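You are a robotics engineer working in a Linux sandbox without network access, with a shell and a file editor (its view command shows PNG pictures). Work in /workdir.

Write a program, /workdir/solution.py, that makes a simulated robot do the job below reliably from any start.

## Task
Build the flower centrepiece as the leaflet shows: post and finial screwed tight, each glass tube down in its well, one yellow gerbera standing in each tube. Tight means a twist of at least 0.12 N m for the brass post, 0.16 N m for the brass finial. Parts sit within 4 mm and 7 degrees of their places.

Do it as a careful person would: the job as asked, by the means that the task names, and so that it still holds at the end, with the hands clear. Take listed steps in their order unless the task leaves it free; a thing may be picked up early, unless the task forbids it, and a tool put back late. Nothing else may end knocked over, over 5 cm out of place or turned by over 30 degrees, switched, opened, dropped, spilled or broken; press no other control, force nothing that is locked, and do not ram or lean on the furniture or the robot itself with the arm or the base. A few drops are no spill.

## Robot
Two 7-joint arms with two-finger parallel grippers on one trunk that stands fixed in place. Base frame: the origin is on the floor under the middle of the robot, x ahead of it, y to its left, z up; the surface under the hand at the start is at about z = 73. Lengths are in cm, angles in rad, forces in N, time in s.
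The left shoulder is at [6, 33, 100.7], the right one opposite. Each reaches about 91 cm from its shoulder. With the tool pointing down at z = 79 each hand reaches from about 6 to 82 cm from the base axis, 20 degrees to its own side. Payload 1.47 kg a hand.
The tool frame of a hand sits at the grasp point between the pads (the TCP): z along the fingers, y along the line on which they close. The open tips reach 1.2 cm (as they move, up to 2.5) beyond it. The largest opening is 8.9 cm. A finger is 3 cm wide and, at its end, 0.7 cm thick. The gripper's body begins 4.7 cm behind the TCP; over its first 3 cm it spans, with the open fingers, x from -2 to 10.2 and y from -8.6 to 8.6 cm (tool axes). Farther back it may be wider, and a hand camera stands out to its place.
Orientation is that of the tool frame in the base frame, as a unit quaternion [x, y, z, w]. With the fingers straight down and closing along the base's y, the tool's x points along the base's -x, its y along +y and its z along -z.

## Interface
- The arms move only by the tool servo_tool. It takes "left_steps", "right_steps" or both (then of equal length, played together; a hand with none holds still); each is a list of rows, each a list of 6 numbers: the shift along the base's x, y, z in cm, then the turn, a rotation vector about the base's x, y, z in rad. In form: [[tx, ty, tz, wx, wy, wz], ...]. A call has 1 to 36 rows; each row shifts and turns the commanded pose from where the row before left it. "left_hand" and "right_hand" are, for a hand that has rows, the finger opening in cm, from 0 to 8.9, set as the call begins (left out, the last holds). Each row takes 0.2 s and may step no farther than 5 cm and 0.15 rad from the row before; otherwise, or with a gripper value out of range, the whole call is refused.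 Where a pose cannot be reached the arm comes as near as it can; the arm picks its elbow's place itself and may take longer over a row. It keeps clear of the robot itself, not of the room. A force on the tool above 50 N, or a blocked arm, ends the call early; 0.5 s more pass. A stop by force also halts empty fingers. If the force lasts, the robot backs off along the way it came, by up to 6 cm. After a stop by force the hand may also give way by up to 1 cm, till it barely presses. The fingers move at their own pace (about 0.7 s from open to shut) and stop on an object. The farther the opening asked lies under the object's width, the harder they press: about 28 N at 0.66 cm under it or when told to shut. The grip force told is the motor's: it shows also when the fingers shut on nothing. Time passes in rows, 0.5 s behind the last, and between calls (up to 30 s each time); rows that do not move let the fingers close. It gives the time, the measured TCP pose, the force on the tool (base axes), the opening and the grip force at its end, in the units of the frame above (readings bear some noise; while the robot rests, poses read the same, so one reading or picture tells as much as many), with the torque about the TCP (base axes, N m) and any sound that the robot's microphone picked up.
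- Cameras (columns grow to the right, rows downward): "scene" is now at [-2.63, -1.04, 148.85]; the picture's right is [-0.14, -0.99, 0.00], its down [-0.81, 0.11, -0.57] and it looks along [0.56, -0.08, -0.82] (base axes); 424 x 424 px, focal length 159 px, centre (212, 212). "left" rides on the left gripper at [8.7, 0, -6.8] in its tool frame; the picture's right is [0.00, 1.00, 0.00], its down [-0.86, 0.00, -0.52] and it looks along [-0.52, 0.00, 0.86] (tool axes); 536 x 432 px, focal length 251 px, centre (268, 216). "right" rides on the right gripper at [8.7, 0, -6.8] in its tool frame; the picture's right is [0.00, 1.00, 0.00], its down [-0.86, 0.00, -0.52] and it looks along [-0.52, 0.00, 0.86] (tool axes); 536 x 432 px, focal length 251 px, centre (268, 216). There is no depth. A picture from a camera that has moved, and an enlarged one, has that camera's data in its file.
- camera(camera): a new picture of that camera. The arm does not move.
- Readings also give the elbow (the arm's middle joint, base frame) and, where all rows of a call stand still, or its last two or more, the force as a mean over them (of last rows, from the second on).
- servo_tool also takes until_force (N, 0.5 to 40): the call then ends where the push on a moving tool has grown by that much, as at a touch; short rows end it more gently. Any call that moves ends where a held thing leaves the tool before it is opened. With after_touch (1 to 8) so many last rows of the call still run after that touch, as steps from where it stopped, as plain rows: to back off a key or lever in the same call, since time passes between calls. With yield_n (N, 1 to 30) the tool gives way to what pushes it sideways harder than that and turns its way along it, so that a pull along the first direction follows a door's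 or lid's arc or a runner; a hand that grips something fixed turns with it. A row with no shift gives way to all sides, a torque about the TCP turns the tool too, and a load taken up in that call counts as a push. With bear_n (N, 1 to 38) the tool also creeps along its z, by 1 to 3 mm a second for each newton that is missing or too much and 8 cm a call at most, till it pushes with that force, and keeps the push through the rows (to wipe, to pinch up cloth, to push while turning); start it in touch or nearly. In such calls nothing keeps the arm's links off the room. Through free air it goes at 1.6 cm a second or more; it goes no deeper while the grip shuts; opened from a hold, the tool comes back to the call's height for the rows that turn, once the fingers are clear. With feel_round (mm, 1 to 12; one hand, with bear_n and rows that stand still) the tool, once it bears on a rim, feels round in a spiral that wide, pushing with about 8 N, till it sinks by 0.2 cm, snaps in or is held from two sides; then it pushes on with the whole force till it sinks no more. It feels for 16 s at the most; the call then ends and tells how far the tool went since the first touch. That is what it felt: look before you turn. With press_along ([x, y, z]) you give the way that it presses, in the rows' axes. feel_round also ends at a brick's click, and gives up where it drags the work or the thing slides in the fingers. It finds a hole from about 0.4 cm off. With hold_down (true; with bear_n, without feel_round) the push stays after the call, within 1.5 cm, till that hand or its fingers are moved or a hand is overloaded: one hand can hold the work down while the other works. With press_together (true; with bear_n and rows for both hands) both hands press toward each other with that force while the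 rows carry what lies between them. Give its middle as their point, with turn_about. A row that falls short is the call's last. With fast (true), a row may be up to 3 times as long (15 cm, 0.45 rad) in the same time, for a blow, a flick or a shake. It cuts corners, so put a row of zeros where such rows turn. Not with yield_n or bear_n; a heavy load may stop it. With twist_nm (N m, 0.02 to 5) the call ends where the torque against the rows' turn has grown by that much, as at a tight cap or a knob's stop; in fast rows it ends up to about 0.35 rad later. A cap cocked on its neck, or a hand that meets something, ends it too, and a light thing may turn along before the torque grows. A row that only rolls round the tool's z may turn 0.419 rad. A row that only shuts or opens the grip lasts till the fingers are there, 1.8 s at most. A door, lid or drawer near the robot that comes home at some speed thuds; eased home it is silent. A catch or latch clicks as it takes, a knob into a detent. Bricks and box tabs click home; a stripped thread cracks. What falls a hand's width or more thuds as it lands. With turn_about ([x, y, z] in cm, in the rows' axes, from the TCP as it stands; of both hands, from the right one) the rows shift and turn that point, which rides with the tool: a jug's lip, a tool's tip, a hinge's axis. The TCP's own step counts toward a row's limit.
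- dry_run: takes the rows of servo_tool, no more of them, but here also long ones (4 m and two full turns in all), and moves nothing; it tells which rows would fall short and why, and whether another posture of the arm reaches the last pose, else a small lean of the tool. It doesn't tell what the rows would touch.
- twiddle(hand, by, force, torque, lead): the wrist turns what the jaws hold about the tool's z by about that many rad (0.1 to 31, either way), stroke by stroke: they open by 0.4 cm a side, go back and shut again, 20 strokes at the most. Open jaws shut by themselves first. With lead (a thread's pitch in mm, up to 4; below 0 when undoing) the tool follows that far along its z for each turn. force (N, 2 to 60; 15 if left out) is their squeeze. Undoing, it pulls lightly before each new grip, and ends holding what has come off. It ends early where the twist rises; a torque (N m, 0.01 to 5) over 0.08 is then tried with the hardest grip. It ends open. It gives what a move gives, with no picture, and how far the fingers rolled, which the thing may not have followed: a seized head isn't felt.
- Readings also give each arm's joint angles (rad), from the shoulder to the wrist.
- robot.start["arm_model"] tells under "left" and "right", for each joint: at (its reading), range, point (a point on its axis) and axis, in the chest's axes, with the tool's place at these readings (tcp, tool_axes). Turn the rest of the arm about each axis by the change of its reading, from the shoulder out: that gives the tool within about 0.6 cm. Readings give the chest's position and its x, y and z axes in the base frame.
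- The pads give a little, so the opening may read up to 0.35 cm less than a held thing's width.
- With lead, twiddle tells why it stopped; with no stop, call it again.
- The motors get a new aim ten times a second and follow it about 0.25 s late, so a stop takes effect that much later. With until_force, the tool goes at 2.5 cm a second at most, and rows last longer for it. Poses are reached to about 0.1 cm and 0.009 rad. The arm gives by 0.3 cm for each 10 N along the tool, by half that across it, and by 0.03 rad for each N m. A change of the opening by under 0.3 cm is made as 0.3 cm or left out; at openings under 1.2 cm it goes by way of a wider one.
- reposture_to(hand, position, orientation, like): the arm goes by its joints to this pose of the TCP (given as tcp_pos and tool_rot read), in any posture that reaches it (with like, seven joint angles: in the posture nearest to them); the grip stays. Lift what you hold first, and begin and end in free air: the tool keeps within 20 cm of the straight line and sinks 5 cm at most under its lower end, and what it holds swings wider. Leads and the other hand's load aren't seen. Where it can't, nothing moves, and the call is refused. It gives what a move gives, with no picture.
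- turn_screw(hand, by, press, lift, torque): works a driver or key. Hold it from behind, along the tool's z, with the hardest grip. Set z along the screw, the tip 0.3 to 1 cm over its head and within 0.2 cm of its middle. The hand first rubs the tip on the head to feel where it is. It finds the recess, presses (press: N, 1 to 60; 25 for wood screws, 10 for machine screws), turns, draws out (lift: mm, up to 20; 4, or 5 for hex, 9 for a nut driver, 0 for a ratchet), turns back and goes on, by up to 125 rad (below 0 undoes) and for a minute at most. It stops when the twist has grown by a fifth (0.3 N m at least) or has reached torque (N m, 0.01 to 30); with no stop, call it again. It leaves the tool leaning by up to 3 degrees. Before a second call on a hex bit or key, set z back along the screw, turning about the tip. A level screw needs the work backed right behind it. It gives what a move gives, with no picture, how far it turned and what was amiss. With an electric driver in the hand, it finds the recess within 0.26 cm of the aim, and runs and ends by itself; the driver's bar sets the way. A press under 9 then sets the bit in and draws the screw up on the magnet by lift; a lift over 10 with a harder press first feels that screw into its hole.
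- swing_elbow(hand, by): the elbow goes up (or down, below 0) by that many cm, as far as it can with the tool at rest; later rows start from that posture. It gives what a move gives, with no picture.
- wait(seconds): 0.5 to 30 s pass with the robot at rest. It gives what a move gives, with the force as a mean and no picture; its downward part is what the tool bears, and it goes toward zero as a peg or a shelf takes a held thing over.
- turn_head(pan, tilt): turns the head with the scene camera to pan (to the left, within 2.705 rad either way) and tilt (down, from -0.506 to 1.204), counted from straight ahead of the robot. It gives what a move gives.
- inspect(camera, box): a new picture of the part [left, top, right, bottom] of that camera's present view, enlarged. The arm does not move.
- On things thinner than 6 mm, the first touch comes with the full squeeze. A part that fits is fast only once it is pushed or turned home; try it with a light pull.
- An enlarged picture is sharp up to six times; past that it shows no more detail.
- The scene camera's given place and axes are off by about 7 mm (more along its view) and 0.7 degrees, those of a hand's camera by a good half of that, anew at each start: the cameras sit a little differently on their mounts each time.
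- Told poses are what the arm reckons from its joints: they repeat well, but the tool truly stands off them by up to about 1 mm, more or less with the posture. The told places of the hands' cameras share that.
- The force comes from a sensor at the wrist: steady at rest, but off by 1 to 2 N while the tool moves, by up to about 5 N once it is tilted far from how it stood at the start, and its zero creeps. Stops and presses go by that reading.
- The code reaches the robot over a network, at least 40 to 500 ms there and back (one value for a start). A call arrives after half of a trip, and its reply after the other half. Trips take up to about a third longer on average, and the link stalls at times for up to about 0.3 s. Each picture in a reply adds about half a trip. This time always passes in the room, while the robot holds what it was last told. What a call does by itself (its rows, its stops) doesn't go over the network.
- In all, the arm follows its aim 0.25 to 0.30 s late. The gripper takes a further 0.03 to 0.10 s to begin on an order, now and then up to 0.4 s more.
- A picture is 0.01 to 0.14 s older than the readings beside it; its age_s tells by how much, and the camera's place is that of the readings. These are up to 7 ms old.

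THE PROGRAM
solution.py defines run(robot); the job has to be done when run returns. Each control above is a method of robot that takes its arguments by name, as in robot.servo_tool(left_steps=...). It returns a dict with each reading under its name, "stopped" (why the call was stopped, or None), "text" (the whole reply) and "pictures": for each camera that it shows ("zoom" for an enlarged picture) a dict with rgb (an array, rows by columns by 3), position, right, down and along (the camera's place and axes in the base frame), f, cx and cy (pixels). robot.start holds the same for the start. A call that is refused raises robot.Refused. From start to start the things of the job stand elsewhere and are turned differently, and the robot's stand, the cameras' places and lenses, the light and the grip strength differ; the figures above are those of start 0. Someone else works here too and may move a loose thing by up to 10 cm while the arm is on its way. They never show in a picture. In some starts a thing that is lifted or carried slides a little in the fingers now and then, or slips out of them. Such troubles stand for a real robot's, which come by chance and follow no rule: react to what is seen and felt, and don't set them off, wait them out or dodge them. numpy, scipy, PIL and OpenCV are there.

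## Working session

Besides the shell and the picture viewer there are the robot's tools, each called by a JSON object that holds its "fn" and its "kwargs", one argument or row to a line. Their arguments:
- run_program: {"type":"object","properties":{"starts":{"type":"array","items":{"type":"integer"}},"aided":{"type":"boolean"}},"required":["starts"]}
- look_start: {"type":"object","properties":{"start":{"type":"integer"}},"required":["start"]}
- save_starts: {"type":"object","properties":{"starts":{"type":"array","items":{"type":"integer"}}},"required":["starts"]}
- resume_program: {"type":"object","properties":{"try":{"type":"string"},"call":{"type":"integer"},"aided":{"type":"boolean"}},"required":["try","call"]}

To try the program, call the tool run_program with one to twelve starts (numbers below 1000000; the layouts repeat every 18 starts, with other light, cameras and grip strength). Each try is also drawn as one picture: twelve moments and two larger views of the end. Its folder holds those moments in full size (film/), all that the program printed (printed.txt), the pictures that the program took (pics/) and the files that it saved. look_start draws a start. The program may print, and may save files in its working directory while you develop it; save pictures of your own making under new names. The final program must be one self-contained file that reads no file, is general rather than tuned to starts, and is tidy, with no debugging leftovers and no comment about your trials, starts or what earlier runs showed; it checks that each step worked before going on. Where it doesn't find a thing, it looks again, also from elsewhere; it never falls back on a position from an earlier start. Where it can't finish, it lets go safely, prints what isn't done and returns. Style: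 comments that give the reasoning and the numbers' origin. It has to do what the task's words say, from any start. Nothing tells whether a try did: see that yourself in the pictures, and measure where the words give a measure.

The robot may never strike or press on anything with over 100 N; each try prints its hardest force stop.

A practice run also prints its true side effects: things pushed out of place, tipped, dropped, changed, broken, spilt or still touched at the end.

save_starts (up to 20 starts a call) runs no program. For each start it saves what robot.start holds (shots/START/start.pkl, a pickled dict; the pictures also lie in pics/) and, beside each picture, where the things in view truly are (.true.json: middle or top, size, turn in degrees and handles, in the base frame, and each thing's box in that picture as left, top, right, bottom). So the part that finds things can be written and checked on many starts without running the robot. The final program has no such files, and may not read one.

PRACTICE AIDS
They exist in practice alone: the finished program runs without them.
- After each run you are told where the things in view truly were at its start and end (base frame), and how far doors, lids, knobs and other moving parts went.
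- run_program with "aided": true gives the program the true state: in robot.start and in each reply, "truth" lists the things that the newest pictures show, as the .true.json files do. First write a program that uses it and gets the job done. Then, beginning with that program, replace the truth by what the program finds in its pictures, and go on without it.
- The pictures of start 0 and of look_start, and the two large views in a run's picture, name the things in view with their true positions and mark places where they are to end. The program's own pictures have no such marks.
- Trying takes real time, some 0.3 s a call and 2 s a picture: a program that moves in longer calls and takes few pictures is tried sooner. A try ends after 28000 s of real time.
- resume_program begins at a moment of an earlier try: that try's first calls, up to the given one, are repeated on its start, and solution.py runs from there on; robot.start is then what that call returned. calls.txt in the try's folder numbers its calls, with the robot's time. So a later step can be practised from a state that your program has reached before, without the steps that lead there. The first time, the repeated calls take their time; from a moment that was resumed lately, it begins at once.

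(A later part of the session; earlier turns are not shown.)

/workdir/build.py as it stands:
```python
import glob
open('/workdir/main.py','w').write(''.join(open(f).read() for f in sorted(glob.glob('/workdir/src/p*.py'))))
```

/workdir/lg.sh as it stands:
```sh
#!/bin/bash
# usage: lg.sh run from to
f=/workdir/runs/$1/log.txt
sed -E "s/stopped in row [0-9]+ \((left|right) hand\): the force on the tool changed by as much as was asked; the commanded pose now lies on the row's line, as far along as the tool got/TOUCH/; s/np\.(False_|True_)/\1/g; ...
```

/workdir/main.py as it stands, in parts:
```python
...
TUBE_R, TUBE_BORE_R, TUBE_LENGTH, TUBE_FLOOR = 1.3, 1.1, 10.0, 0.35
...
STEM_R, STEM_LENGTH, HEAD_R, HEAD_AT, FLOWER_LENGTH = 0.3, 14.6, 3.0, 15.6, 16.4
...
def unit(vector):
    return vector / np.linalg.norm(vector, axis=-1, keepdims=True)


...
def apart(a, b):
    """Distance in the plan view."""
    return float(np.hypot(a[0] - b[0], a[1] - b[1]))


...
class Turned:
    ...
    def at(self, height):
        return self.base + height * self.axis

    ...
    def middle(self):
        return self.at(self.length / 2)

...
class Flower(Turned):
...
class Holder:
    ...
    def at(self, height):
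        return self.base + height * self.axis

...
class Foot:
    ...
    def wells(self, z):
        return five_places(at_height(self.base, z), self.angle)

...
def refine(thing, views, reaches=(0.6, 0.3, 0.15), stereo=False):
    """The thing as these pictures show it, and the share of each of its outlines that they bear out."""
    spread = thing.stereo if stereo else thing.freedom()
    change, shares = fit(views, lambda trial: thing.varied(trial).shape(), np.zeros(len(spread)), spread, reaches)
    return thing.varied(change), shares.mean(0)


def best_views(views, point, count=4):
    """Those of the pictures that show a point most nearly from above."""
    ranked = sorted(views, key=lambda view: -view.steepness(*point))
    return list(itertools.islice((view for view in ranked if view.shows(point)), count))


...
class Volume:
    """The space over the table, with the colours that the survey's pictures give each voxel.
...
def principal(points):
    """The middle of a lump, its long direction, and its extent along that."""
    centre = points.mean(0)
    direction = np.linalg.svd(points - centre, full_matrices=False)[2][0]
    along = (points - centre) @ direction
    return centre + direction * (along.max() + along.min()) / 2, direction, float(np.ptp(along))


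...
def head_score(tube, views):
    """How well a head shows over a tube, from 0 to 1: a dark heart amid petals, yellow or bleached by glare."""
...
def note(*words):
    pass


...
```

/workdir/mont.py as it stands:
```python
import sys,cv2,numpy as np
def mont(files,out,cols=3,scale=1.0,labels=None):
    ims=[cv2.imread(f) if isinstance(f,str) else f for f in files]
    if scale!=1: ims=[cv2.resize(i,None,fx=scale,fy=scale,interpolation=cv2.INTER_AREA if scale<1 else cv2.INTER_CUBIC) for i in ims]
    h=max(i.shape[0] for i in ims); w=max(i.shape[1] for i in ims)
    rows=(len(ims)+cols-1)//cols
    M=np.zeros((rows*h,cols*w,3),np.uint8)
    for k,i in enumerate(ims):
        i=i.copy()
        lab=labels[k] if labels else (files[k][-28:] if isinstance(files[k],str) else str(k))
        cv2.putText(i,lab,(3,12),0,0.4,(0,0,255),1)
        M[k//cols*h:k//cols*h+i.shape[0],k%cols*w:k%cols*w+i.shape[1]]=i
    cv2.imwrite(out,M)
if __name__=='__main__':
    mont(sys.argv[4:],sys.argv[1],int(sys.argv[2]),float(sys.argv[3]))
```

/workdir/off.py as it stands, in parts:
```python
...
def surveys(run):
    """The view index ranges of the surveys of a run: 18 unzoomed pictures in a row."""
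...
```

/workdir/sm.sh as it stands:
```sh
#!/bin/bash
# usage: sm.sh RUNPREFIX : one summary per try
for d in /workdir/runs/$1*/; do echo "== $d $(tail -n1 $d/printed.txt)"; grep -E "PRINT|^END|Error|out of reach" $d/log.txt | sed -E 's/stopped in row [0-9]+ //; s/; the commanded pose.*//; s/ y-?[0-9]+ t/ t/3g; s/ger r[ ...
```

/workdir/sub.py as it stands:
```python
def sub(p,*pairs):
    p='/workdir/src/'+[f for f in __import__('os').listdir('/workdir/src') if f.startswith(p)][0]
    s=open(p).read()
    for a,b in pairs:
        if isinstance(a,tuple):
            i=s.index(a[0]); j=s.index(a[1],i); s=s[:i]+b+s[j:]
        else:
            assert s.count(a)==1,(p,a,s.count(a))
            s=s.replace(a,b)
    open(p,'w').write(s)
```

```bash
cd /workdir; cp main.py main_old.py; cat > /tmp/e.py <<'EOF'
import sys; sys.path.insert(0,'/workdir')
from sub import sub
sub('p5',
(('def along_line(','def head_score('),'''def along_line(points, origin, direction, width):
    """Which of the points lie near a line and within a flower's length of its origin, and how far along."""
    along = (points - origin) @ direction
    aside = np.linalg.norm(points - origin - along[:, None] * direction, axis=1)
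    return (aside < width) & (np.abs(along) < HEAD_AT), along


def straight_runs(points, least):
    """The straight runs among the points, fullest first.  They may cross each other, and have gaps."""
    rng = np.random.default_rng(0)
    while len(points) >= least:
        pairs = [(points[index], points[other]) for index, other in rng.integers(len(points), size=(4000, 2))]
        lines = [((one + other) / 2, unit(other - one)) for one, other in pairs
                 if 3.0 < np.linalg.norm(other - one) < STEM_LENGTH][:400]
        near = max((along_line(points, *line, 0.6)[0] for line in lines), key=np.sum, default=np.zeros(0))
        if near.sum() < least:
            return
        near = along_line(points, *principal(points[near])[:2], 0.9)[0]
        yield points[near]
        # Seen from above only, a thin thing is drawn out upward and downward.
        line = principal(points[near])[:2]
        along = along_line(points, *line, 0.9)[1]
        off = (points - line[0] - along[:, None] * line[1]) * [1.0, 1.0, 0.5]
        points = points[~near & ((np.linalg.norm(off, axis=1) > 0.8) | (np.abs(along) > HEAD_AT))]


def find_flowers(views, volume, foot):
    """The loose flowers: straight green runs that point at a gold lump, the head."""
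    flowers, gold = [], volume.points(volume.gold)
    for run in itertools.islice(straight_runs(volume.points(volume.green), 30), 14):
        centre, direction, length = principal(run)
        near, along = along_line(gold, centre, direction, 2.0)
        petals = along[near & (np.abs(along) > length / 2 - 2.0) & (np.abs(along) < HEAD_AT + 2.0 - length / 2)]
        if length < 6.0 or len(petals) < 20:
            continue
        # Another flower's head may lie at the stem's other end.
        guesses = [Flower(centre + direction * np.median(side) - HEAD_AT * way * direction, way * direction)
                   for way, side in ((1.0, petals[petals > 0]), (-1.0, petals[petals < 0])) if len(side) >= 10]
        fits = [refine(guess, best_views(views, centre), (1.0, 0.6, 0.3, 0.15), stereo=True) for guess in guesses]
        flower, shares = max(fits, key=lambda fitted: fitted[1].sum())
        planted = flower.axis[2] > 0.97 and any(apart(flower.at(8.0), well) < TUBE_R for well in foot.wells(0.0))
        known = any(np.linalg.norm(flower.middle - one.middle) < 4.0 and abs(flower.axis @ one.axis) > 0.98
                    and along_line(flower.middle[None], one.middle, one.axis, 0.5)[0].all() for one in flowers)
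        note("run", len(run), round(length, 1), flower.middle.round(1), flower.axis.round(2), shares.round(2), planted, known)
        if shares[0] > 0.4 and not planted and not known:
            flowers.append(flower)
    return flowers


'''))
EOF
python3 /tmp/e.py; cat > t10.py <<'EOF'
from off import *
import main, main_old, sys
main.note=lambda *w: print('     ',*w)
for r in sys.argv[1:]:
    get,D,S=surveys(r+'/')
    for s in S[1:]:
        V=[get(i) for i in range(*s)]; vol=Volume(V,D['table']); t=time.time()
        print(r,s,vol.green.sum())
        new=find_flowers(V,vol,D['scene'].foot); t=time.time()-t
        print('  new %.1f'%t,[f.middle.round(1).tolist() for f in new])
EOF
python3 t10.py 028_start2 028_start7; grep -E "survey|TRUE.*tilt (9|8)" runs/028_start2/log.txt | tail -12 | cut -c1-250
```

```text
028_start2 (77, 95) 1882
      run 357 14.9 [46.6  3.1 75.8] [ 0.24 -0.97  0.  ] [0.94 0.9 ] False False
      run 355 14.5 [47.8  5.5 75.8] [-0.19  0.98 -0.  ] [0.94 0.79] False False
      run 316 15.0 [58.4  8.2 75.9] [-0.19  0.98  0.01] [0.95 0.64] False False
      run 326 14.6 [43.9 -2.  75.8] [ 0.32 -0.95 -0.  ] [0.92 0.87] False False
      run 329 14.5 [65.3  3.6 75.9] [ 0.31 -0.95 -0.  ] [0.95 0.92] False False
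      run 42 13.7 [46.9  5.6 77.6] [-0.22  0.98  0.05] [0.45 0.46] False False
  new 1.9 [[46.6, 3.1, 75.8], [47.8, 5.5, 75.8], [58.4, 8.2, 75.9], [43.9, -2.0, 75.8], [65.3, 3.6, 75.9], [46.9, 5.6, 77.6]]
028_start2 (98, 116) 1878
      run 366 15.5 [47.7  5.8 75.8] [-0.2   0.98 -0.01] [0.92 0.83] False False
      run 365 14.9 [46.5  3.3 75.8] [ 0.25 -0.97  0.01] [0.93 0.81] False False
      run 342 15.0 [65.3  3.6 75.8] [ 0.31 -0.95 -0.  ] [0.93 0.85] False False
      run 324 14.8 [43.9 -2.  75.8] [ 0.32 -0.95  0.  ] [0.93 0.66] False False
      run 285 13.8 [58.4  8.3 75.8] [-0.19  0.98 -0.  ] [0.94 0.88] False False
  new 1.6 [[47.7, 5.8, 75.8], [46.5, 3.3, 75.8], [65.3, 3.6, 75.8], [43.9, -2.0, 75.8], [58.4, 8.3, 75.8]]
028_start7 (36, 54) 1404
      run 301 14.8 [53.   7.2 75.9] [0.12 0.99 0.  ] [0.95 0.85] False False
      run 275 14.9 [63.9  5.9 75.9] [0.13 0.99 0.01] [0.95 0.85] False False
      run 287 14.6 [68.6 -1.1 75.9] [-0.13 -0.99  0.01] [0.91 0.88] False False
      run 236 14.3 [46.8  1.7 75.9] [-0.13 -0.99 -0.01] [0.94 0.89] False False
      run 224 13.9 [57.7  0.3 75.9] [-0.12 -0.99  0.  ] [0.94 0.9 ] False False
  new 1.2 [[53.0, 7.2, 75.9], [63.9, 5.9, 75.9], [68.6, -1.1, 75.9], [46.8, 1.7, 75.9], [57.7, 0.3, 75.9]]
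028_start7 (108, 126) 1811
      run 354 14.8 [52.6  7.  76.4] [ 0.2  -0.98 -0.07] [0.88 0.81] False False
      run 342 15.0 [67.8 -0.9 75.9] [-0.02 -1.    0.  ] [0.95 0.86] False False
      run 297 14.7 [46.   1.8 75.8] [-0.01 -1.   -0.  ] [0.95 0.85] False False
      run 223 14.6 [63.1  6.  75.9] [0.23 0.97 0.01] [0.95 0.88] False False
      run 209 14.6 [52.2  7.3 75.9] [0.27 0.96 0.  ] [0.85 0.83] False False
  new 1.3 [[52.6, 7.0, 76.4], [67.8, -0.9, 75.9], [46.0, 1.8, 75.8], [63.1, 6.0, 75.9], [52.2, 7.3, 75.9]]
028_start7 (140, 158) 986
      run 372 14.9 [51.1  7.4 75.9] [0.31 0.95 0.  ] [0.9  0.85] False False
      run 228 14.7 [62.   6.2 75.9] [0.3  0.95 0.  ] [0.94 0.86] False False
      run 219 14.3 [52.3  7.  76.3] [ 0.23 -0.97 -0.06] [0.89 0.81] False False
  new 0.8 [[51.1, 7.4, 75.9], [62.0, 6.2, 75.9], [52.3, 7.0, 76.3]]
028_start7 (161, 179) 1364
      run 512 15.1 [52.1  7.  76.4] [ 0.26 -0.96 -0.05] [0.86 0.63] False False
      run 291 15.1 [54.7  7.3 76.5] [ 0.4   0.91 -0.06] [0.86 0.68] False False
      run 275 15.0 [50.3  7.7 75.9] [0.32 0.95 0.  ] [0.89 0.85] False False
  new 1.0 [[52.1, 7.0, 76.4], [54.7, 7.3, 76.5], [50.3, 7.7, 75.9]]
#127 t192 v35 see post [ 36.99 -39.81  74.1 ] [-0.73  0.69 -0.  ]  [1.   0.79] TRUE [34.1, -37.1, 74.1] yaw 137.0 tilt 90 z [73.0, 75.2]
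#136 t212 v35 set down stopped in row 10 (right hand): the force on the tool changed by as much as was asked; the commanded pose now lies on the row's line, as far along as the tool got [ 0.19 -0.11 -0.01] [-0.2  0.3  0.3] est [38.18 -6.71 74.08] TRU
#143 t221 v36 see post [37.  -2.8 74.1] [ 0.33 -0.94 -0.  ]  [1.   0.79] TRUE [38.5, -6.6, 74.1] yaw 19.0 tilt 90 z [72.8, 75.4]
#148 t229 v37 see post [37.   -2.72 74.1 ] [ 0.34 -0.94 -0.  ]  [0.98 0.9 ] TRUE [38.5, -6.6, 74.1] yaw 19.0 tilt 90 z [72.8, 75.4]
#492 t903 v76 see flower [53.04  8.86 75.9 ] [ 0.25 -0.97 -0.  ]  [0.96 0.85] TRUE [55.1, 1.0, 75.9] yaw -60.0 tilt 90 z [73.0, 78.7]
#496 t908 v77 see flower [53.    8.9  75.78] [ 0.25 -0.97 -0.01]  [0.96 0.81] TRUE [55.1, 1.0, 75.9] yaw -60.0 tilt 90 z [73.0, 78.7]
#570 t999 v95 survey [('flower', array([65.3,  3.6, 75.9]), False), ('flower', array([43.9, -2. , 75.8]), False), ('flower', array([58.4,  8.2, 75.9]), False)] 
#576 t1024 v97 see flower [41.3   5.82 75.82] [ 0.32 -0.95 -0.  ]  [0.94 0.85] TRUE [43.9, -1.9, 75.9] yaw -56.0 tilt 90 z [73.0, 78.7]
#580 t1030 v98 see flower [41.31  5.81 75.82] [ 0.32 -0.95  0.01]  [0.9  0.83] TRUE [43.9, -1.9, 75.9] yaw -56.0 tilt 90 z [73.0, 78.7]
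#646 t1109 v116 survey [('flower', array([65.3,  3.6, 75.8]), False), ('flower', array([43.9, -2. , 75.8]), False), ('flower', array([58.4,  8.3, 75.8]), False)] 
#652 t1138 v118 see flower [41.27  5.85 75.77] [ 0.32 -0.95  0.  ]  [0.92 0.85] TRUE [43.9, -1.9, 75.9] yaw -56.0 tilt 90 z [73.0, 78.7]
#656 t1143 v119 see flower [41.27  5.86 75.77] [ 0.32 -0.95  0.01]  [0.9  0.79] TRUE [43.9, -1.9, 75.9] yaw -56.0 tilt 90 z [73.0, 78.7]
```

```bash
cd /workdir; cat > t10.py <<'EOF'
from off import *
import main, main_old, sys
R=[]
main.note=lambda *w: R.append(w)
for r in sys.argv[1:]:
    try: get,D,S=surveys(r+'/')
    except Exception as e: continue
    if D['table'] is None: continue
    for s in S:
        V=[get(i) for i in range(*s)]; vol=Volume(V,D['table']); R.clear()
        new=find_flowers(V,vol,D['scene'].foot); old=main_old.find_flowers(V,vol,D['scene'].foot)
        odd=[w for w in R if w[0]=='run' and 0.25<w[5][0]<0.78 and not w[6]]
        same=len(old)==len(new) and all(min(np.linalg.norm(a.middle-b.middle) for b in old)<0.5 for a in new)
        if odd or not same:
            print(r,s,len(old),len(new),[f.middle.round(1).tolist() for f in old if not new or min(np.linalg.norm(f.middle-b.middle) for b in new)>.5],'NEW',[f.middle.round(1).tolist() for f in new if not old or min(np.linalg.norm(f.middle-b.middle) for b in old)>.5])
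            for w in odd: print('    ',*w)
EOF
(timeout 560 python3 t10.py $(ls runs | grep -E "^028") > f1.txt 2>&1 & sleep 2; timeout 560 python3 t10.py $(ls runs | grep -E "^02[67]") > f2.txt 2>&1; wait); cat f1.txt f2.txt
```

```text
028_start11 (75, 93) 4 4 [] NEW []
     run 73 12.4 [42.7  0.1 80.5] [-0. -0. -1.] [0.7  0.64] False False
028_start11 (106, 124) 3 3 [] NEW []
     run 67 12.4 [42.7  0.1 80.3] [-0.01  0.   -1.  ] [0.53 0.37] False False
028_start12 (126, 144) 2 3 [] NEW [[44.3, 7.9, 75.9]]
028_start2 (77, 95) 3 6 [] NEW [[46.6, 3.1, 75.8], [47.8, 5.5, 75.8], [46.9, 5.6, 77.6]]
     run 42 13.7 [46.9  5.6 77.6] [-0.22  0.98  0.05] [0.45 0.46] False False
028_start2 (98, 116) 3 5 [] NEW [[47.7, 5.8, 75.8], [46.5, 3.3, 75.8]]
028_start4 (80, 98) 5 5 [] NEW []
     run 140 10.1 [37.8 19.6 82.1] [ 0.11  0.62 -0.78] [0.39 0.31] False False
028_start6 (76, 94) 5 5 [] NEW []
     run 99 12.4 [47.   9.  80.9] [-0.01 -0.   -1.  ] [0.72 0.75] False False
028_start6 (104, 122) 4 4 [] NEW []
     run 152 7.4 [ 49.  -15.1  86.4] [ 0.63  0.45 -0.64] [0.76 0.23] False False
028_start7 (108, 126) 4 5 [] NEW [[52.2, 7.3, 75.9]]
028_start7 (140, 158) 2 3 [] NEW [[52.3, 7.0, 76.3]]
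028_start7 (161, 179) 0 3 [] NEW [[52.1, 7.0, 76.4], [54.7, 7.3, 76.5], [50.3, 7.7, 75.9]]
026_start31 (0, 18) 5 7 [] NEW [[36.7, 6.0, 77.4], [41.6, 13.1, 77.2]]
     run 146 11.3 [36.7  6.  77.4] [ 0.07 -0.99 -0.09] [0.66 0.42] False False
     run 46 12.7 [41.6 13.1 77.2] [-0.08  0.99  0.07] [0.48 0.39] False False
026_start31 (90, 108) 2 4 [] NEW [[40.5, 16.5, 80.9], [40.9, 15.5, 78.8]]
     run 85 9.1 [40.5 16.5 80.9] [ 0.16  0.43 -0.89] [0.47 0.22] False False
     run 39 7.4 [40.9 15.5 78.8] [ 0.13  0.64 -0.75] [0.56 0.18] False False
026_start34 (0, 18) 5 8 [[47.3, 17.6, 80.0]] NEW [[43.2, 10.0, 75.9], [42.2, 8.1, 80.9], [43.0, 9.2, 77.0], [42.5, 8.8, 79.4]]
     run 135 10.4 [42.2  8.1 80.9] [ 0.15 -0.57 -0.81] [0.63 0.36] False False
     run 91 9.5 [43.   9.2 77. ] [ 0.05 -0.95 -0.3 ] [0.71 0.42] False False
     run 49 6.5 [42.5  8.8 79.4] [ 0.12 -0.73 -0.67] [0.68 0.42] False False
026_start34 (93, 111) 1 2 [] NEW [[42.4, 8.1, 79.1]]
     run 63 12.2 [42.4  8.1 79.1] [ 0.19 -0.66 -0.73] [0.53 0.36] False False
027_start3 (79, 97) 5 5 [] NEW []
     run 45 8.5 [35.6 10.2 75.5] [-0.1  -0.99  0.11] [0.77 0.62] False True
027_start3 (122, 140) 5 6 [] NEW [[42.7, 15.4, 79.7]]
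     run 35 16.0 [42.7 15.4 79.7] [-0.14  0.78 -0.61] [0.44 0.31] False False
027_start5 (82, 100) 5 6 [] NEW [[42.8, 14.6, 80.4]]
     run 76 6.7 [42.3 12.9 82.1] [ 0.23 -0.5  -0.83] [0.32 0.26] False False
     run 45 9.0 [42.8 14.6 80.4] [ 0.18 -0.76 -0.63] [0.6  0.31] False False
027_start5 (157, 175) 5 6 [] NEW [[42.6, 14.8, 81.1]]
     run 53 7.0 [42.6 14.8 81.1] [ 0.22 -0.63 -0.74] [0.42 0.19] False False
027_start6 (0, 18) 5 6 [] NEW [[40.0, 22.8, 76.5]]
     run 144 12.0 [40.  22.8 76.5] [-0.12  0.99  0.08] [0.77 0.79] False False
027_start6 (41, 59) 5 7 [] NEW [[39.9, 22.7, 76.9], [35.3, 15.6, 77.4]]
     run 147 11.2 [39.9 22.7 76.9] [-0.14  0.98  0.13] [0.73 0.86] False False
     run 104 9.7 [35.3 15.6 77.4] [ 0.11 -0.99 -0.02] [0.66 0.52] False False
027_start6 (79, 97) 5 5 [] NEW []
     run 82 8.4 [38.9 25.6 81.7] [ 0.08  0.43 -0.9 ] [0.38 0.3 ] False False
027_start6 (121, 139) 5 6 [] NEW [[39.9, 22.6, 77.2]]
     run 143 12.1 [39.9 22.6 77.2] [-0.13  0.98  0.15] [0.72 0.79] False False
027_start6 (158, 176) 5 7 [] NEW [[39.9, 22.6, 76.9], [35.3, 15.6, 77.4]]
     run 129 11.3 [39.9 22.6 76.9] [-0.14  0.98  0.15] [0.77 0.87] False False
     run 112 10.0 [35.3 15.6 77.4] [ 0.11 -0.99 -0.02] [0.69 0.54] False False
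027_start6 (237, 255) 1 1 [] NEW []
     run 202 14.6 [48.6 -4.  83.3] [ 0.87 -0.31 -0.38] [0.73 0.63] False False
```

```bash
cd /workdir; cat > /tmp/e.py <<'EOF'
import sys; sys.path.insert(0,'/workdir')
from sub import sub
sub('p5',
(('def straight_runs(','def head_score('),'''def straight_runs(points, least):
    """The straight runs among the points, fullest first.  They may cross each other, and have gaps."""
    chance = np.random.default_rng(0)
    while len(points) >= least:
        ones, others = chance.choice(points, (2, 4000))
        span = np.linalg.norm(others - ones, axis=1)
        tried = np.nonzero((span > 3.0) & (span < STEM_LENGTH))[0][:400]
        near = max((along_line(points, ones[k], unit(others[k] - ones[k]), 0.6)[0] for k in tried), key=np.sum, default=0)
        if np.sum(near) < least:
            return
        near |= along_line(points, *principal(points[near])[:2], 0.9)[0]
        yield points[near]
        points = points[~near]


def find_flowers(views, volume, foot):
    """The loose flowers: straight green runs that point at a gold lump, the head."""
    fits, gold = [], volume.points(volume.gold)
    for run in itertools.islice(straight_runs(volume.points(volume.green), 30), 20):
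        centre, direction, length = principal(run)
        for axis in (direction, -direction):  # another flower's head may lie at the stem's other end
            near, along = along_line(gold, centre, axis, 2.0)
            petals = along[near & (along > length / 2 - 2.0) & (along < HEAD_AT + 2.0 - length / 2)]
            if length > 6.0 and len(petals) >= 15:
                guess = Flower(centre + (np.median(petals) - HEAD_AT) * axis, axis)
                fits.append(refine(guess, best_views(views, centre), (1.0, 0.6, 0.3, 0.15), stereo=True))
    flowers = []
    for flower, shares in sorted(fits, key=lambda fitted: -fitted[1].sum()):
        # Where few pictures show a stem, its green is drawn out along their rays, and a poor double fits beside it.
        double = any(np.median(KDTree(one.stem()[:, :2]).query(flower.stem()[:, :2])[0]) < (0.5 if shares[0] > 0.8 else 2.2)
                     for one in flowers)
        note("run", 0, 0, flower.middle.round(1), flower.axis.round(2), shares.round(2), double)
        if shares[0] > 0.45 and not double:
            flowers.append(flower)
    return [flower for flower in flowers
            if flower.axis[2] < 0.97 or min(apart(flower.at(8.0), well) for well in foot.wells(0.0)) > TUBE_R]


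'''))
sub('p4',('''    def shape(self, length=STEM_LENGTH):''','''    def stem(self):
        return np.linspace(self.base, self.at(STEM_LENGTH), 50)

    def lies_under(self, other):
        gaps, nearest = KDTree(other.stem()[:, :2]).query(self.stem()[:, :2])
        closest = gaps.argmin()
        return gaps[closest] < 2 * STEM_R and other.stem()[nearest[closest], 2] > self.stem()[closest, 2]

    def shape(self, length=STEM_LENGTH):'''))
sub('p7',('''        if kind is Flower:  # what counts is the room beyond the head, which the camera needs
            return sorted(things, key=lambda flower: apart(flower.at(HEAD_AT + 5.0), foot.base))
''','''        if kind is Flower:  # of a heap the topmost comes first; else the room beyond the head counts, which the camera needs
            return sorted(things, key=lambda flower: (sum(flower.lies_under(other) for other in things),
                                                      apart(flower.at(HEAD_AT + 5.0), foot.base)))
'''))
EOF
python3 /tmp/e.py; python3 build.py
(timeout 560 python3 t10.py $(ls runs | grep -E "^028|^025") > f1.txt 2>&1 & sleep 2; timeout 560 python3 t10.py $(ls runs | grep -E "^02[67]") > f2.txt 2>&1; wait); cat f1.txt f2.txt
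```

```text
028_start11 (75, 93) 4 3 [[51.8, 5.8, 74.7]] NEW []
     run 0 0 [42.7  0.1 80.5] [-0. -0. -1.] [0.7  0.64] False
028_start11 (106, 124) 3 3 [] NEW []
     run 0 0 [42.7  0.1 80.3] [-0.01  0.   -1.  ] [0.53 0.37] False
028_start12 (126, 144) 2 3 [] NEW [[44.3, 7.9, 75.9]]
028_start2 (77, 95) 3 5 [] NEW [[46.6, 3.1, 75.8], [47.8, 5.5, 75.8]]
028_start2 (98, 116) 3 5 [] NEW [[47.7, 5.8, 75.8], [46.5, 3.3, 75.8]]
028_start6 (76, 94) 5 5 [] NEW []
     run 0 0 [47.   9.  80.9] [-0.01 -0.   -1.  ] [0.72 0.75] False
028_start6 (104, 122) 4 4 [] NEW []
     run 0 0 [ 49.  -15.1  86.4] [ 0.63  0.45 -0.64] [0.76 0.22] False
028_start7 (108, 126) 4 5 [] NEW [[52.2, 7.3, 75.9]]
028_start7 (140, 158) 2 3 [] NEW [[52.3, 7.0, 76.3]]
028_start7 (161, 179) 0 3 [] NEW [[50.3, 7.7, 75.9], [54.7, 7.3, 76.5], [52.1, 7.0, 76.4]]
026_start34 (0, 18) 5 5 [[47.3, 17.6, 80.0]] NEW [[43.2, 10.0, 75.8]]
027_start5 (82, 100) 5 5 [] NEW []
     run 0 0 [64.2 13.  80.5] [ 0.33 -0.55 -0.77] [0.36 0.28] False
027_start6 (194, 212) 2 2 [] NEW []
     run 0 0 [48.7 -4.  83.4] [ 0.87 -0.31 -0.38] [0.77 0.49] False
027_start6 (218, 236) 1 1 [] NEW []
     run 0 0 [48.7 -4.  83.4] [ 0.87 -0.31 -0.38] [0.76 0.64] False
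027_start6 (237, 255) 1 1 [] NEW []
     run 0 0 [48.6 -4.  83.3] [ 0.87 -0.31 -0.38] [0.71 0.62] False
```

```bash
cd /workdir; cat > t11.py <<'EOF'
from off import *
import main, main_old, sys
main.note=lambda *w: print(*w)
get,D,S=surveys('028_start11/')
V=[get(i) for i in range(75,93)]; vol=Volume(V,D['table'])
for run in straight_runs(vol.points(vol.green),30):
    c,d,l=principal(run); print(len(run),c,d,l)
    gold=vol.points(vol.gold); near,along=along_line(gold,c,d,2.0); print('   gold',np.histogram(along[near],np.arange(-16,17,2))[0])
find_flowers(V,vol,D['scene'].foot)
print([(f.middle,f.axis) for f in main_old.find_flowers(V,vol,D['scene'].foot)])
EOF
python3 t11.py; W=250 ./lg.sh 028_start11 500 590
```

```text
356 [70.139  9.149 75.931] [ 0.001 -1.     0.007] 14.710148109597256
   gold [  0   8   0   0   0   0   0   0   0   0   0 158  86   0   0   0]
332 [53.946 14.535 75.873] [0.208 0.978 0.01 ] 18.189524280470692
   gold [  0   0   0   0   0   0   0   0   0   0   0   0 155   0   0   0]
352 [65.178 14.844 76.002] [0.206 0.979 0.   ] 15.064549359905936
   gold [  0   0   0   0   0   0   0   0   0   0   0 117  31   0   0   0]
278 [57.027  5.097 75.562] [ 0.979 -0.121  0.162] 26.644658810204557
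   gold [ 0  0  0  0  0  0  0  0 83 63  0  0  0  0  3 13]
73 [42.734  0.172 79.4  ] [-0. -0.  1.] 12.400234528034822
   gold [  0   0   0   0 122 598 266   5   0   0   0   0   0   0   0   0]
35 [70.441  8.849 74.799] [ 0.006 -1.     0.001] 14.101905373616635
   gold [  0   1   0   0   0   0   0   0   0   0   0 139  22   0   0   0]
37 [66.039 15.465 81.272] [-0.056 -0.826  0.56 ] 15.665317887572893
   gold [  0   0   0 127  34   0   0   0   0   0   0   0   0   0   0   0]
run 0 0 [65.3 15.4 75.9] [0.21 0.98 0.  ] [0.94 0.87] False
run 0 0 [70.2  8.6 75.9] [ 0.01 -1.   -0.  ] [0.94 0.84] False
run 0 0 [70.2  8.6 75.9] [ 0.01 -1.   -0.  ] [0.93 0.85] True
run 0 0 [42.7  0.1 80.5] [-0. -0. -1.] [0.7  0.64] False
run 0 0 [66.1 16.4 79.5] [ 0.06  0.77 -0.63] [0.33 0.39] True
[(array([70.171,  8.56 , 75.91 ]), array([ 0.007, -1.   , -0.003])), (array([65.308, 15.399, 75.916]), array([0.209, 0.978, 0.002])), (array([51.818,  5.757, 74.691]), array([ 0.98 , -0.114,  0.165])), (array([42.691,  0.149, 80.482]), array([-0.001, -0.002, -1.   ]))]
#501 v75 DROP flower [51.2 5.6 99.1 96.9 1. 0. ] 
 #502 servo_tool: heard: thud
#504 v75 PRINT Setback: the flower slipped out of the fingers. 
#568 v93 head 0.02 
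#568 v93 head 0.08 
#568 v93 head 0.02 
#568 v93 head 0.05 
#568 v93 head 0.0 
#568 v93 survey [('flower', ([70.2, 8.6, 75.9]), False), ('flower', ([65.3, 15.4, 75.9]), False), ('flower', ([51.8, 5.8, 74.7]), False), ('flower', ([42.7, 0.1, 80.5]), False)] 
#568 v93 STEP flower 1 
#571 v94 foot [ 58.66 -13.58 73. ] 1.6 0.10957656240207703 [0.71 0.23 0.15 0.46 0.52 0.35 0.75 0.6 0.73 0.69 0.67] TRUE [58.5, -13.7, 74.5] yaw 2.0 tilt 0 z [73.0, 76.1]
#574 v95 see flower [70.15 16.72 75.93] [ 0.01 -1. -0. ] [0.98 0.85] TRUE [70.2, 8.7, 75.9] yaw -73.0 tilt 90 z [73.0, 78.7]
#574 v95 grip flower [12.1 1.6 0. -9.14 12. 2.6 0. ] 
#578 v96 see flower [69.91 17.05 75.17] [ 0.02 -1. 0.04] [0.71 0. ] TRUE [70.2, 8.7, 75.9] yaw -73.0 tilt 90 z [73.0, 78.7]
#585 v96 gripped 0.54 [-0.04 0.07 -0.02] [-0.1 1.1 -0.5] 
#585 v96 way out [-0. -8. 0.5] 
 #587 servo_tool: left hand out of reach, approached as far as the arm can: row 4 (row 4: the arm is stretched; short by 1.8 cm and 0.0 rad)
```

```bash
cd /workdir; cat > /tmp/e.py <<'EOF'
import sys; sys.path.insert(0,'/workdir')
from sub import sub
sub('p5',
(('def along_line(','def find_flowers('),'''def along_line(points, origin, direction, width):
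    """Which of the points lie near a line, and how far along it they are."""
    along = (points - origin) @ direction
    return np.linalg.norm(points - origin - along[:, None] * direction, axis=1) < width, along


def fullest_stretch(points, origin, direction, width):
    """Which of the points lie near a line, on that stretch of a stem's length where the most do."""
    near, along = along_line(points, origin, direction, width)
    starts = np.sort(along[near])
    start = starts[np.argmax(np.searchsorted(starts, starts + STEM_LENGTH) - np.arange(len(starts)))] if near.any() else 0.0
    return near & (along > start - 0.2) & (along < start + STEM_LENGTH + 0.2)


def straight_runs(points, least):
    """The straight runs among the points, fullest first.  They may cross each other, and have gaps."""
    chance = np.random.default_rng(0)
    while len(points) >= least:
        ones, others = chance.choice(points, (2, 4000))
        span = np.linalg.norm(others - ones, axis=1)
        tried = np.nonzero((span > 3.0) & (span < STEM_LENGTH))[0][:400]
        near = max((fullest_stretch(points, ones[k], unit(others[k] - ones[k]), 0.6) for k in tried), key=np.sum, default=0)
        if np.sum(near) < least:
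            return
        near |= fullest_stretch(points, *principal(points[near])[:2], 0.9)
        yield points[near]
        points = points[~near]


'''))
EOF
python3 /tmp/e.py; python3 build.py
(timeout 560 python3 t10.py $(ls runs | grep -E "^028|^025|^023") > f1.txt 2>&1 & sleep 2; timeout 560 python3 t10.py $(ls runs | grep -E "^02[467]") > f2.txt 2>&1; wait); cat f1.txt f2.txt
```

```text
028_start11 (75, 93) 4 5 [] NEW [[54.4, 16.5, 75.9]]
     run 0 0 [42.7  0.1 80.5] [-0. -0. -1.] [0.7  0.64] False
028_start11 (106, 124) 3 3 [] NEW []
     run 0 0 [42.7  0.1 80.3] [-0.01  0.   -1.  ] [0.53 0.37] False
028_start12 (126, 144) 2 3 [] NEW [[44.3, 7.9, 75.9]]
028_start2 (77, 95) 3 5 [] NEW [[46.6, 3.1, 75.8], [47.8, 5.5, 75.8]]
028_start2 (98, 116) 3 5 [] NEW [[47.7, 5.8, 75.8], [46.5, 3.3, 75.8]]
028_start6 (76, 94) 5 5 [] NEW []
     run 0 0 [47.   9.  80.9] [-0.01 -0.   -1.  ] [0.72 0.75] False
028_start6 (104, 122) 4 4 [] NEW []
     run 0 0 [ 49.  -15.1  86.4] [ 0.63  0.45 -0.64] [0.75 0.23] False
028_start7 (108, 126) 4 5 [] NEW [[52.2, 7.3, 75.9]]
028_start7 (140, 158) 2 3 [] NEW [[52.3, 7.0, 76.3]]
028_start7 (161, 179) 0 3 [] NEW [[50.3, 7.7, 75.9], [54.7, 7.3, 76.5], [52.1, 7.0, 76.4]]
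024_start23 (0, 18) 6 5 [[64.6, 16.2, 80.3]] NEW []
024_start25 (0, 18) 5 5 [] NEW []
     run 0 0 [68.5 -1.1 76. ] [-0.12 -0.99  0.02] [0.66 0.65] False
024_start25 (75, 93) 5 5 [] NEW []
     run 0 0 [57.7  0.3 75.9] [-0.12 -0.99 -0.  ] [0.72 0.69] False
024_start25 (107, 125) 5 5 [] NEW []
     run 0 0 [68.5 -1.  76. ] [-0.12 -0.99  0.01] [0.73 0.76] False
026_start34 (0, 18) 5 5 [[47.3, 17.6, 80.0]] NEW [[43.2, 10.0, 75.8]]
027_start5 (82, 100) 5 5 [] NEW []
     run 0 0 [63.9 13.2 81.1] [ 0.35 -0.48 -0.8 ] [0.39 0.24] False
027_start6 (194, 212) 2 2 [] NEW []
     run 0 0 [48.7 -4.  83.4] [ 0.87 -0.31 -0.38] [0.77 0.49] False
027_start6 (218, 236) 1 1 [] NEW []
     run 0 0 [48.7 -4.  83.4] [ 0.87 -0.31 -0.38] [0.76 0.64] False
027_start6 (237, 255) 1 1 [] NEW []
     run 0 0 [48.6 -4.  83.3] [ 0.87 -0.31 -0.38] [0.71 0.62] False
```

```bash
cd /workdir; ./sm.sh 026 | grep END | cut -c1-200; ./sm.sh 027 | grep END | cut -c1-200; ls start0 start0/pics; cat start0/pics/000_scene.json | head -c 1500
```

```text
END fin r0.0 z83.3 y87 t0; pos r0.0 z78.9 y12 t0; hol r0.6 z81.1 t0; tub r27.0 z74.3 t90; T T T T foo r0.0 z74.5 t0; ger r21.7 z75.9 t90; ger r28.4 z75.9 t90; ger r25.1 z75.9 t90; ger r33.0 z75.9 t90;
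END fin r0.0 z83.3 y89 t0; pos r0.0 z78.9 y135 t0; hol r0.6 z81.1 t0; T T T T T foo r0.0 z74.5 t0; g5; g4; g4; g5; g6;
END fin r0.0 z83.3 y111 t0; pos r0.0 z78.9 y14 t0; hol r0.5 z81.1 t0; tub r6.0 z79.1 t6; tub r6.0 z79.1 t5; tub r6.0 z79.1 t5; tub r6.0 z79.1 t7; tub r5.9 z79.1 t6; foo r0.0 z74.5 t0; g15; ger r29.9 z
END fin r0.0 z83.3 y-29 t0; pos r0.0 z78.9 y93 t0; hol r0.6 z81.1 t0; T T T T T foo r0.0 z74.5 t0; g8; g4; g4; g5; g4;
END fin r0.0 z83.3 y-11 t0; pos r0.0 z78.9 y-4 t0; hol r0.5 z81.1 t0; T T T T T foo r0.0 z74.5 t0; g5; g8; g6; g6; g8;
END fin r0.0 z83.3 y78 t0; pos r0.0 z78.9 y-102 t0; hol r0.6 z81.1 t0; T T T T T foo r0.0 z74.5 t0; g3; g4; g7; g4; g4;
END fin r38.2 z74.4 y-83 t0; pos r0.0 z78.9 y-80 t0; hol r8.7 z75.6 t1; tub r16.1 z78.0 t0; tub r34.7 z78.0 t0; tub r25.8 z78.0 t0; tub r21.4 z78.0 t0; tub r33.2 z78.0 t0; foo r0.0 z74.5 t0; ger r21.1
END fin r0.0 z83.3 y22 t0; pos r0.0 z78.9 y-39 t0; hol r0.6 z81.1 t0; T T T T T foo r0.0 z74.5 t0; g6; g6; g7; g3; g4;
END fin r0.0 z83.3 y106 t0; pos r0.0 z78.9 y-140 t0; hol r0.5 z81.1 t0; T T T T T foo r0.0 z74.5 t0; ger r29.0 z75.9 t90; ger r32.1 z75.9 t90; ger r25.0 z75.9 t90; ger r30.7 z75.9 t90; ger r25.8 z75.9
END fin r0.0 z83.3 y126 t0; pos r0.0 z78.9 y-26 t0; hol r0.6 z81.1 t0; T T T T T foo r0.0 z74.5 t0; g7; g4; g6; g3; g4;
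END fin r0.0 z83.3 y-45 t0; pos r0.0 z78.9 y-109 t0; hol r0.6 z81.1 t0; T T T T T foo r0.0 z74.5 t0; g6; ger r29.8 z75.9 t90; ger r5.7 z84.3 t123; ger r30.4 z75.9 t90; ger r26.8 z75.9 t90;
END fin r0.0 z83.3 y6 t0; pos r0.0 z78.9 y-1 t0; hol r0.6 z81.1 t0; T T T T T foo r0.0 z74.5 t0; g4; ger r29.7 z75.9 t90; g4; ger r27.5 z75.9 t90; ger r32.4 z74.7 t80;
END fin r0.0 z83.3 y118 t0; pos r0.0 z78.9 y103 t0; hol r0.5 z81.1 t0; T T T T T foo r0.0 z74.5 t0; g6; g4; ger r9.8 z74.6 t80; g4; g5;
END fin r0.0 z83.3 y-162 t0; pos r0.0 z78.9 y-132 t0; hol r0.5 z81.1 t0; T T T T T foo r0.0 z74.5 t0; g5; g8; ger r5.3 z83.3 t112; g3; g3;
END fin r0.0 z83.3 y97 t0; pos r0.0 z78.9 y123 t0; hol r0.6 z81.1 t0; T T T T T foo r0.0 z74.5 t0; ger r23.2 z75.9 t90; ger r26.2 z75.9 t90; ger r5.4 z95.4 t52; ger r25.4 z75.9 t90; ger r21.2 z75.9 t9
END fin r0.0 z83.3 y-25 t0; pos r0.0 z78.9 y-18 t0; hol r0.5 z81.1 t0; tub r21.4 z74.3 t90; T T T T foo r0.0 z74.5 t0; ger r29.7 z75.9 t90; ger r31.8 z75.9 t90; ger r24.2 z75.9 t90; ger r29.1 z75.9 t9
start0:
pics

start0/pics:
000_left.json
000_left.png
000_right.json
000_right.png
000_scene.json
000_scene.png
{"position": [-2.63, -1.04, 148.85], "right": [-0.1354, -0.9908, 0.0], "down": [-0.8146, 0.1114, -0.5692], "along": [0.564, -0.0771, -0.8222], "f": 159.4, "cx": 212.0, "cy": 212.0, "age_s": 0.126}
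```

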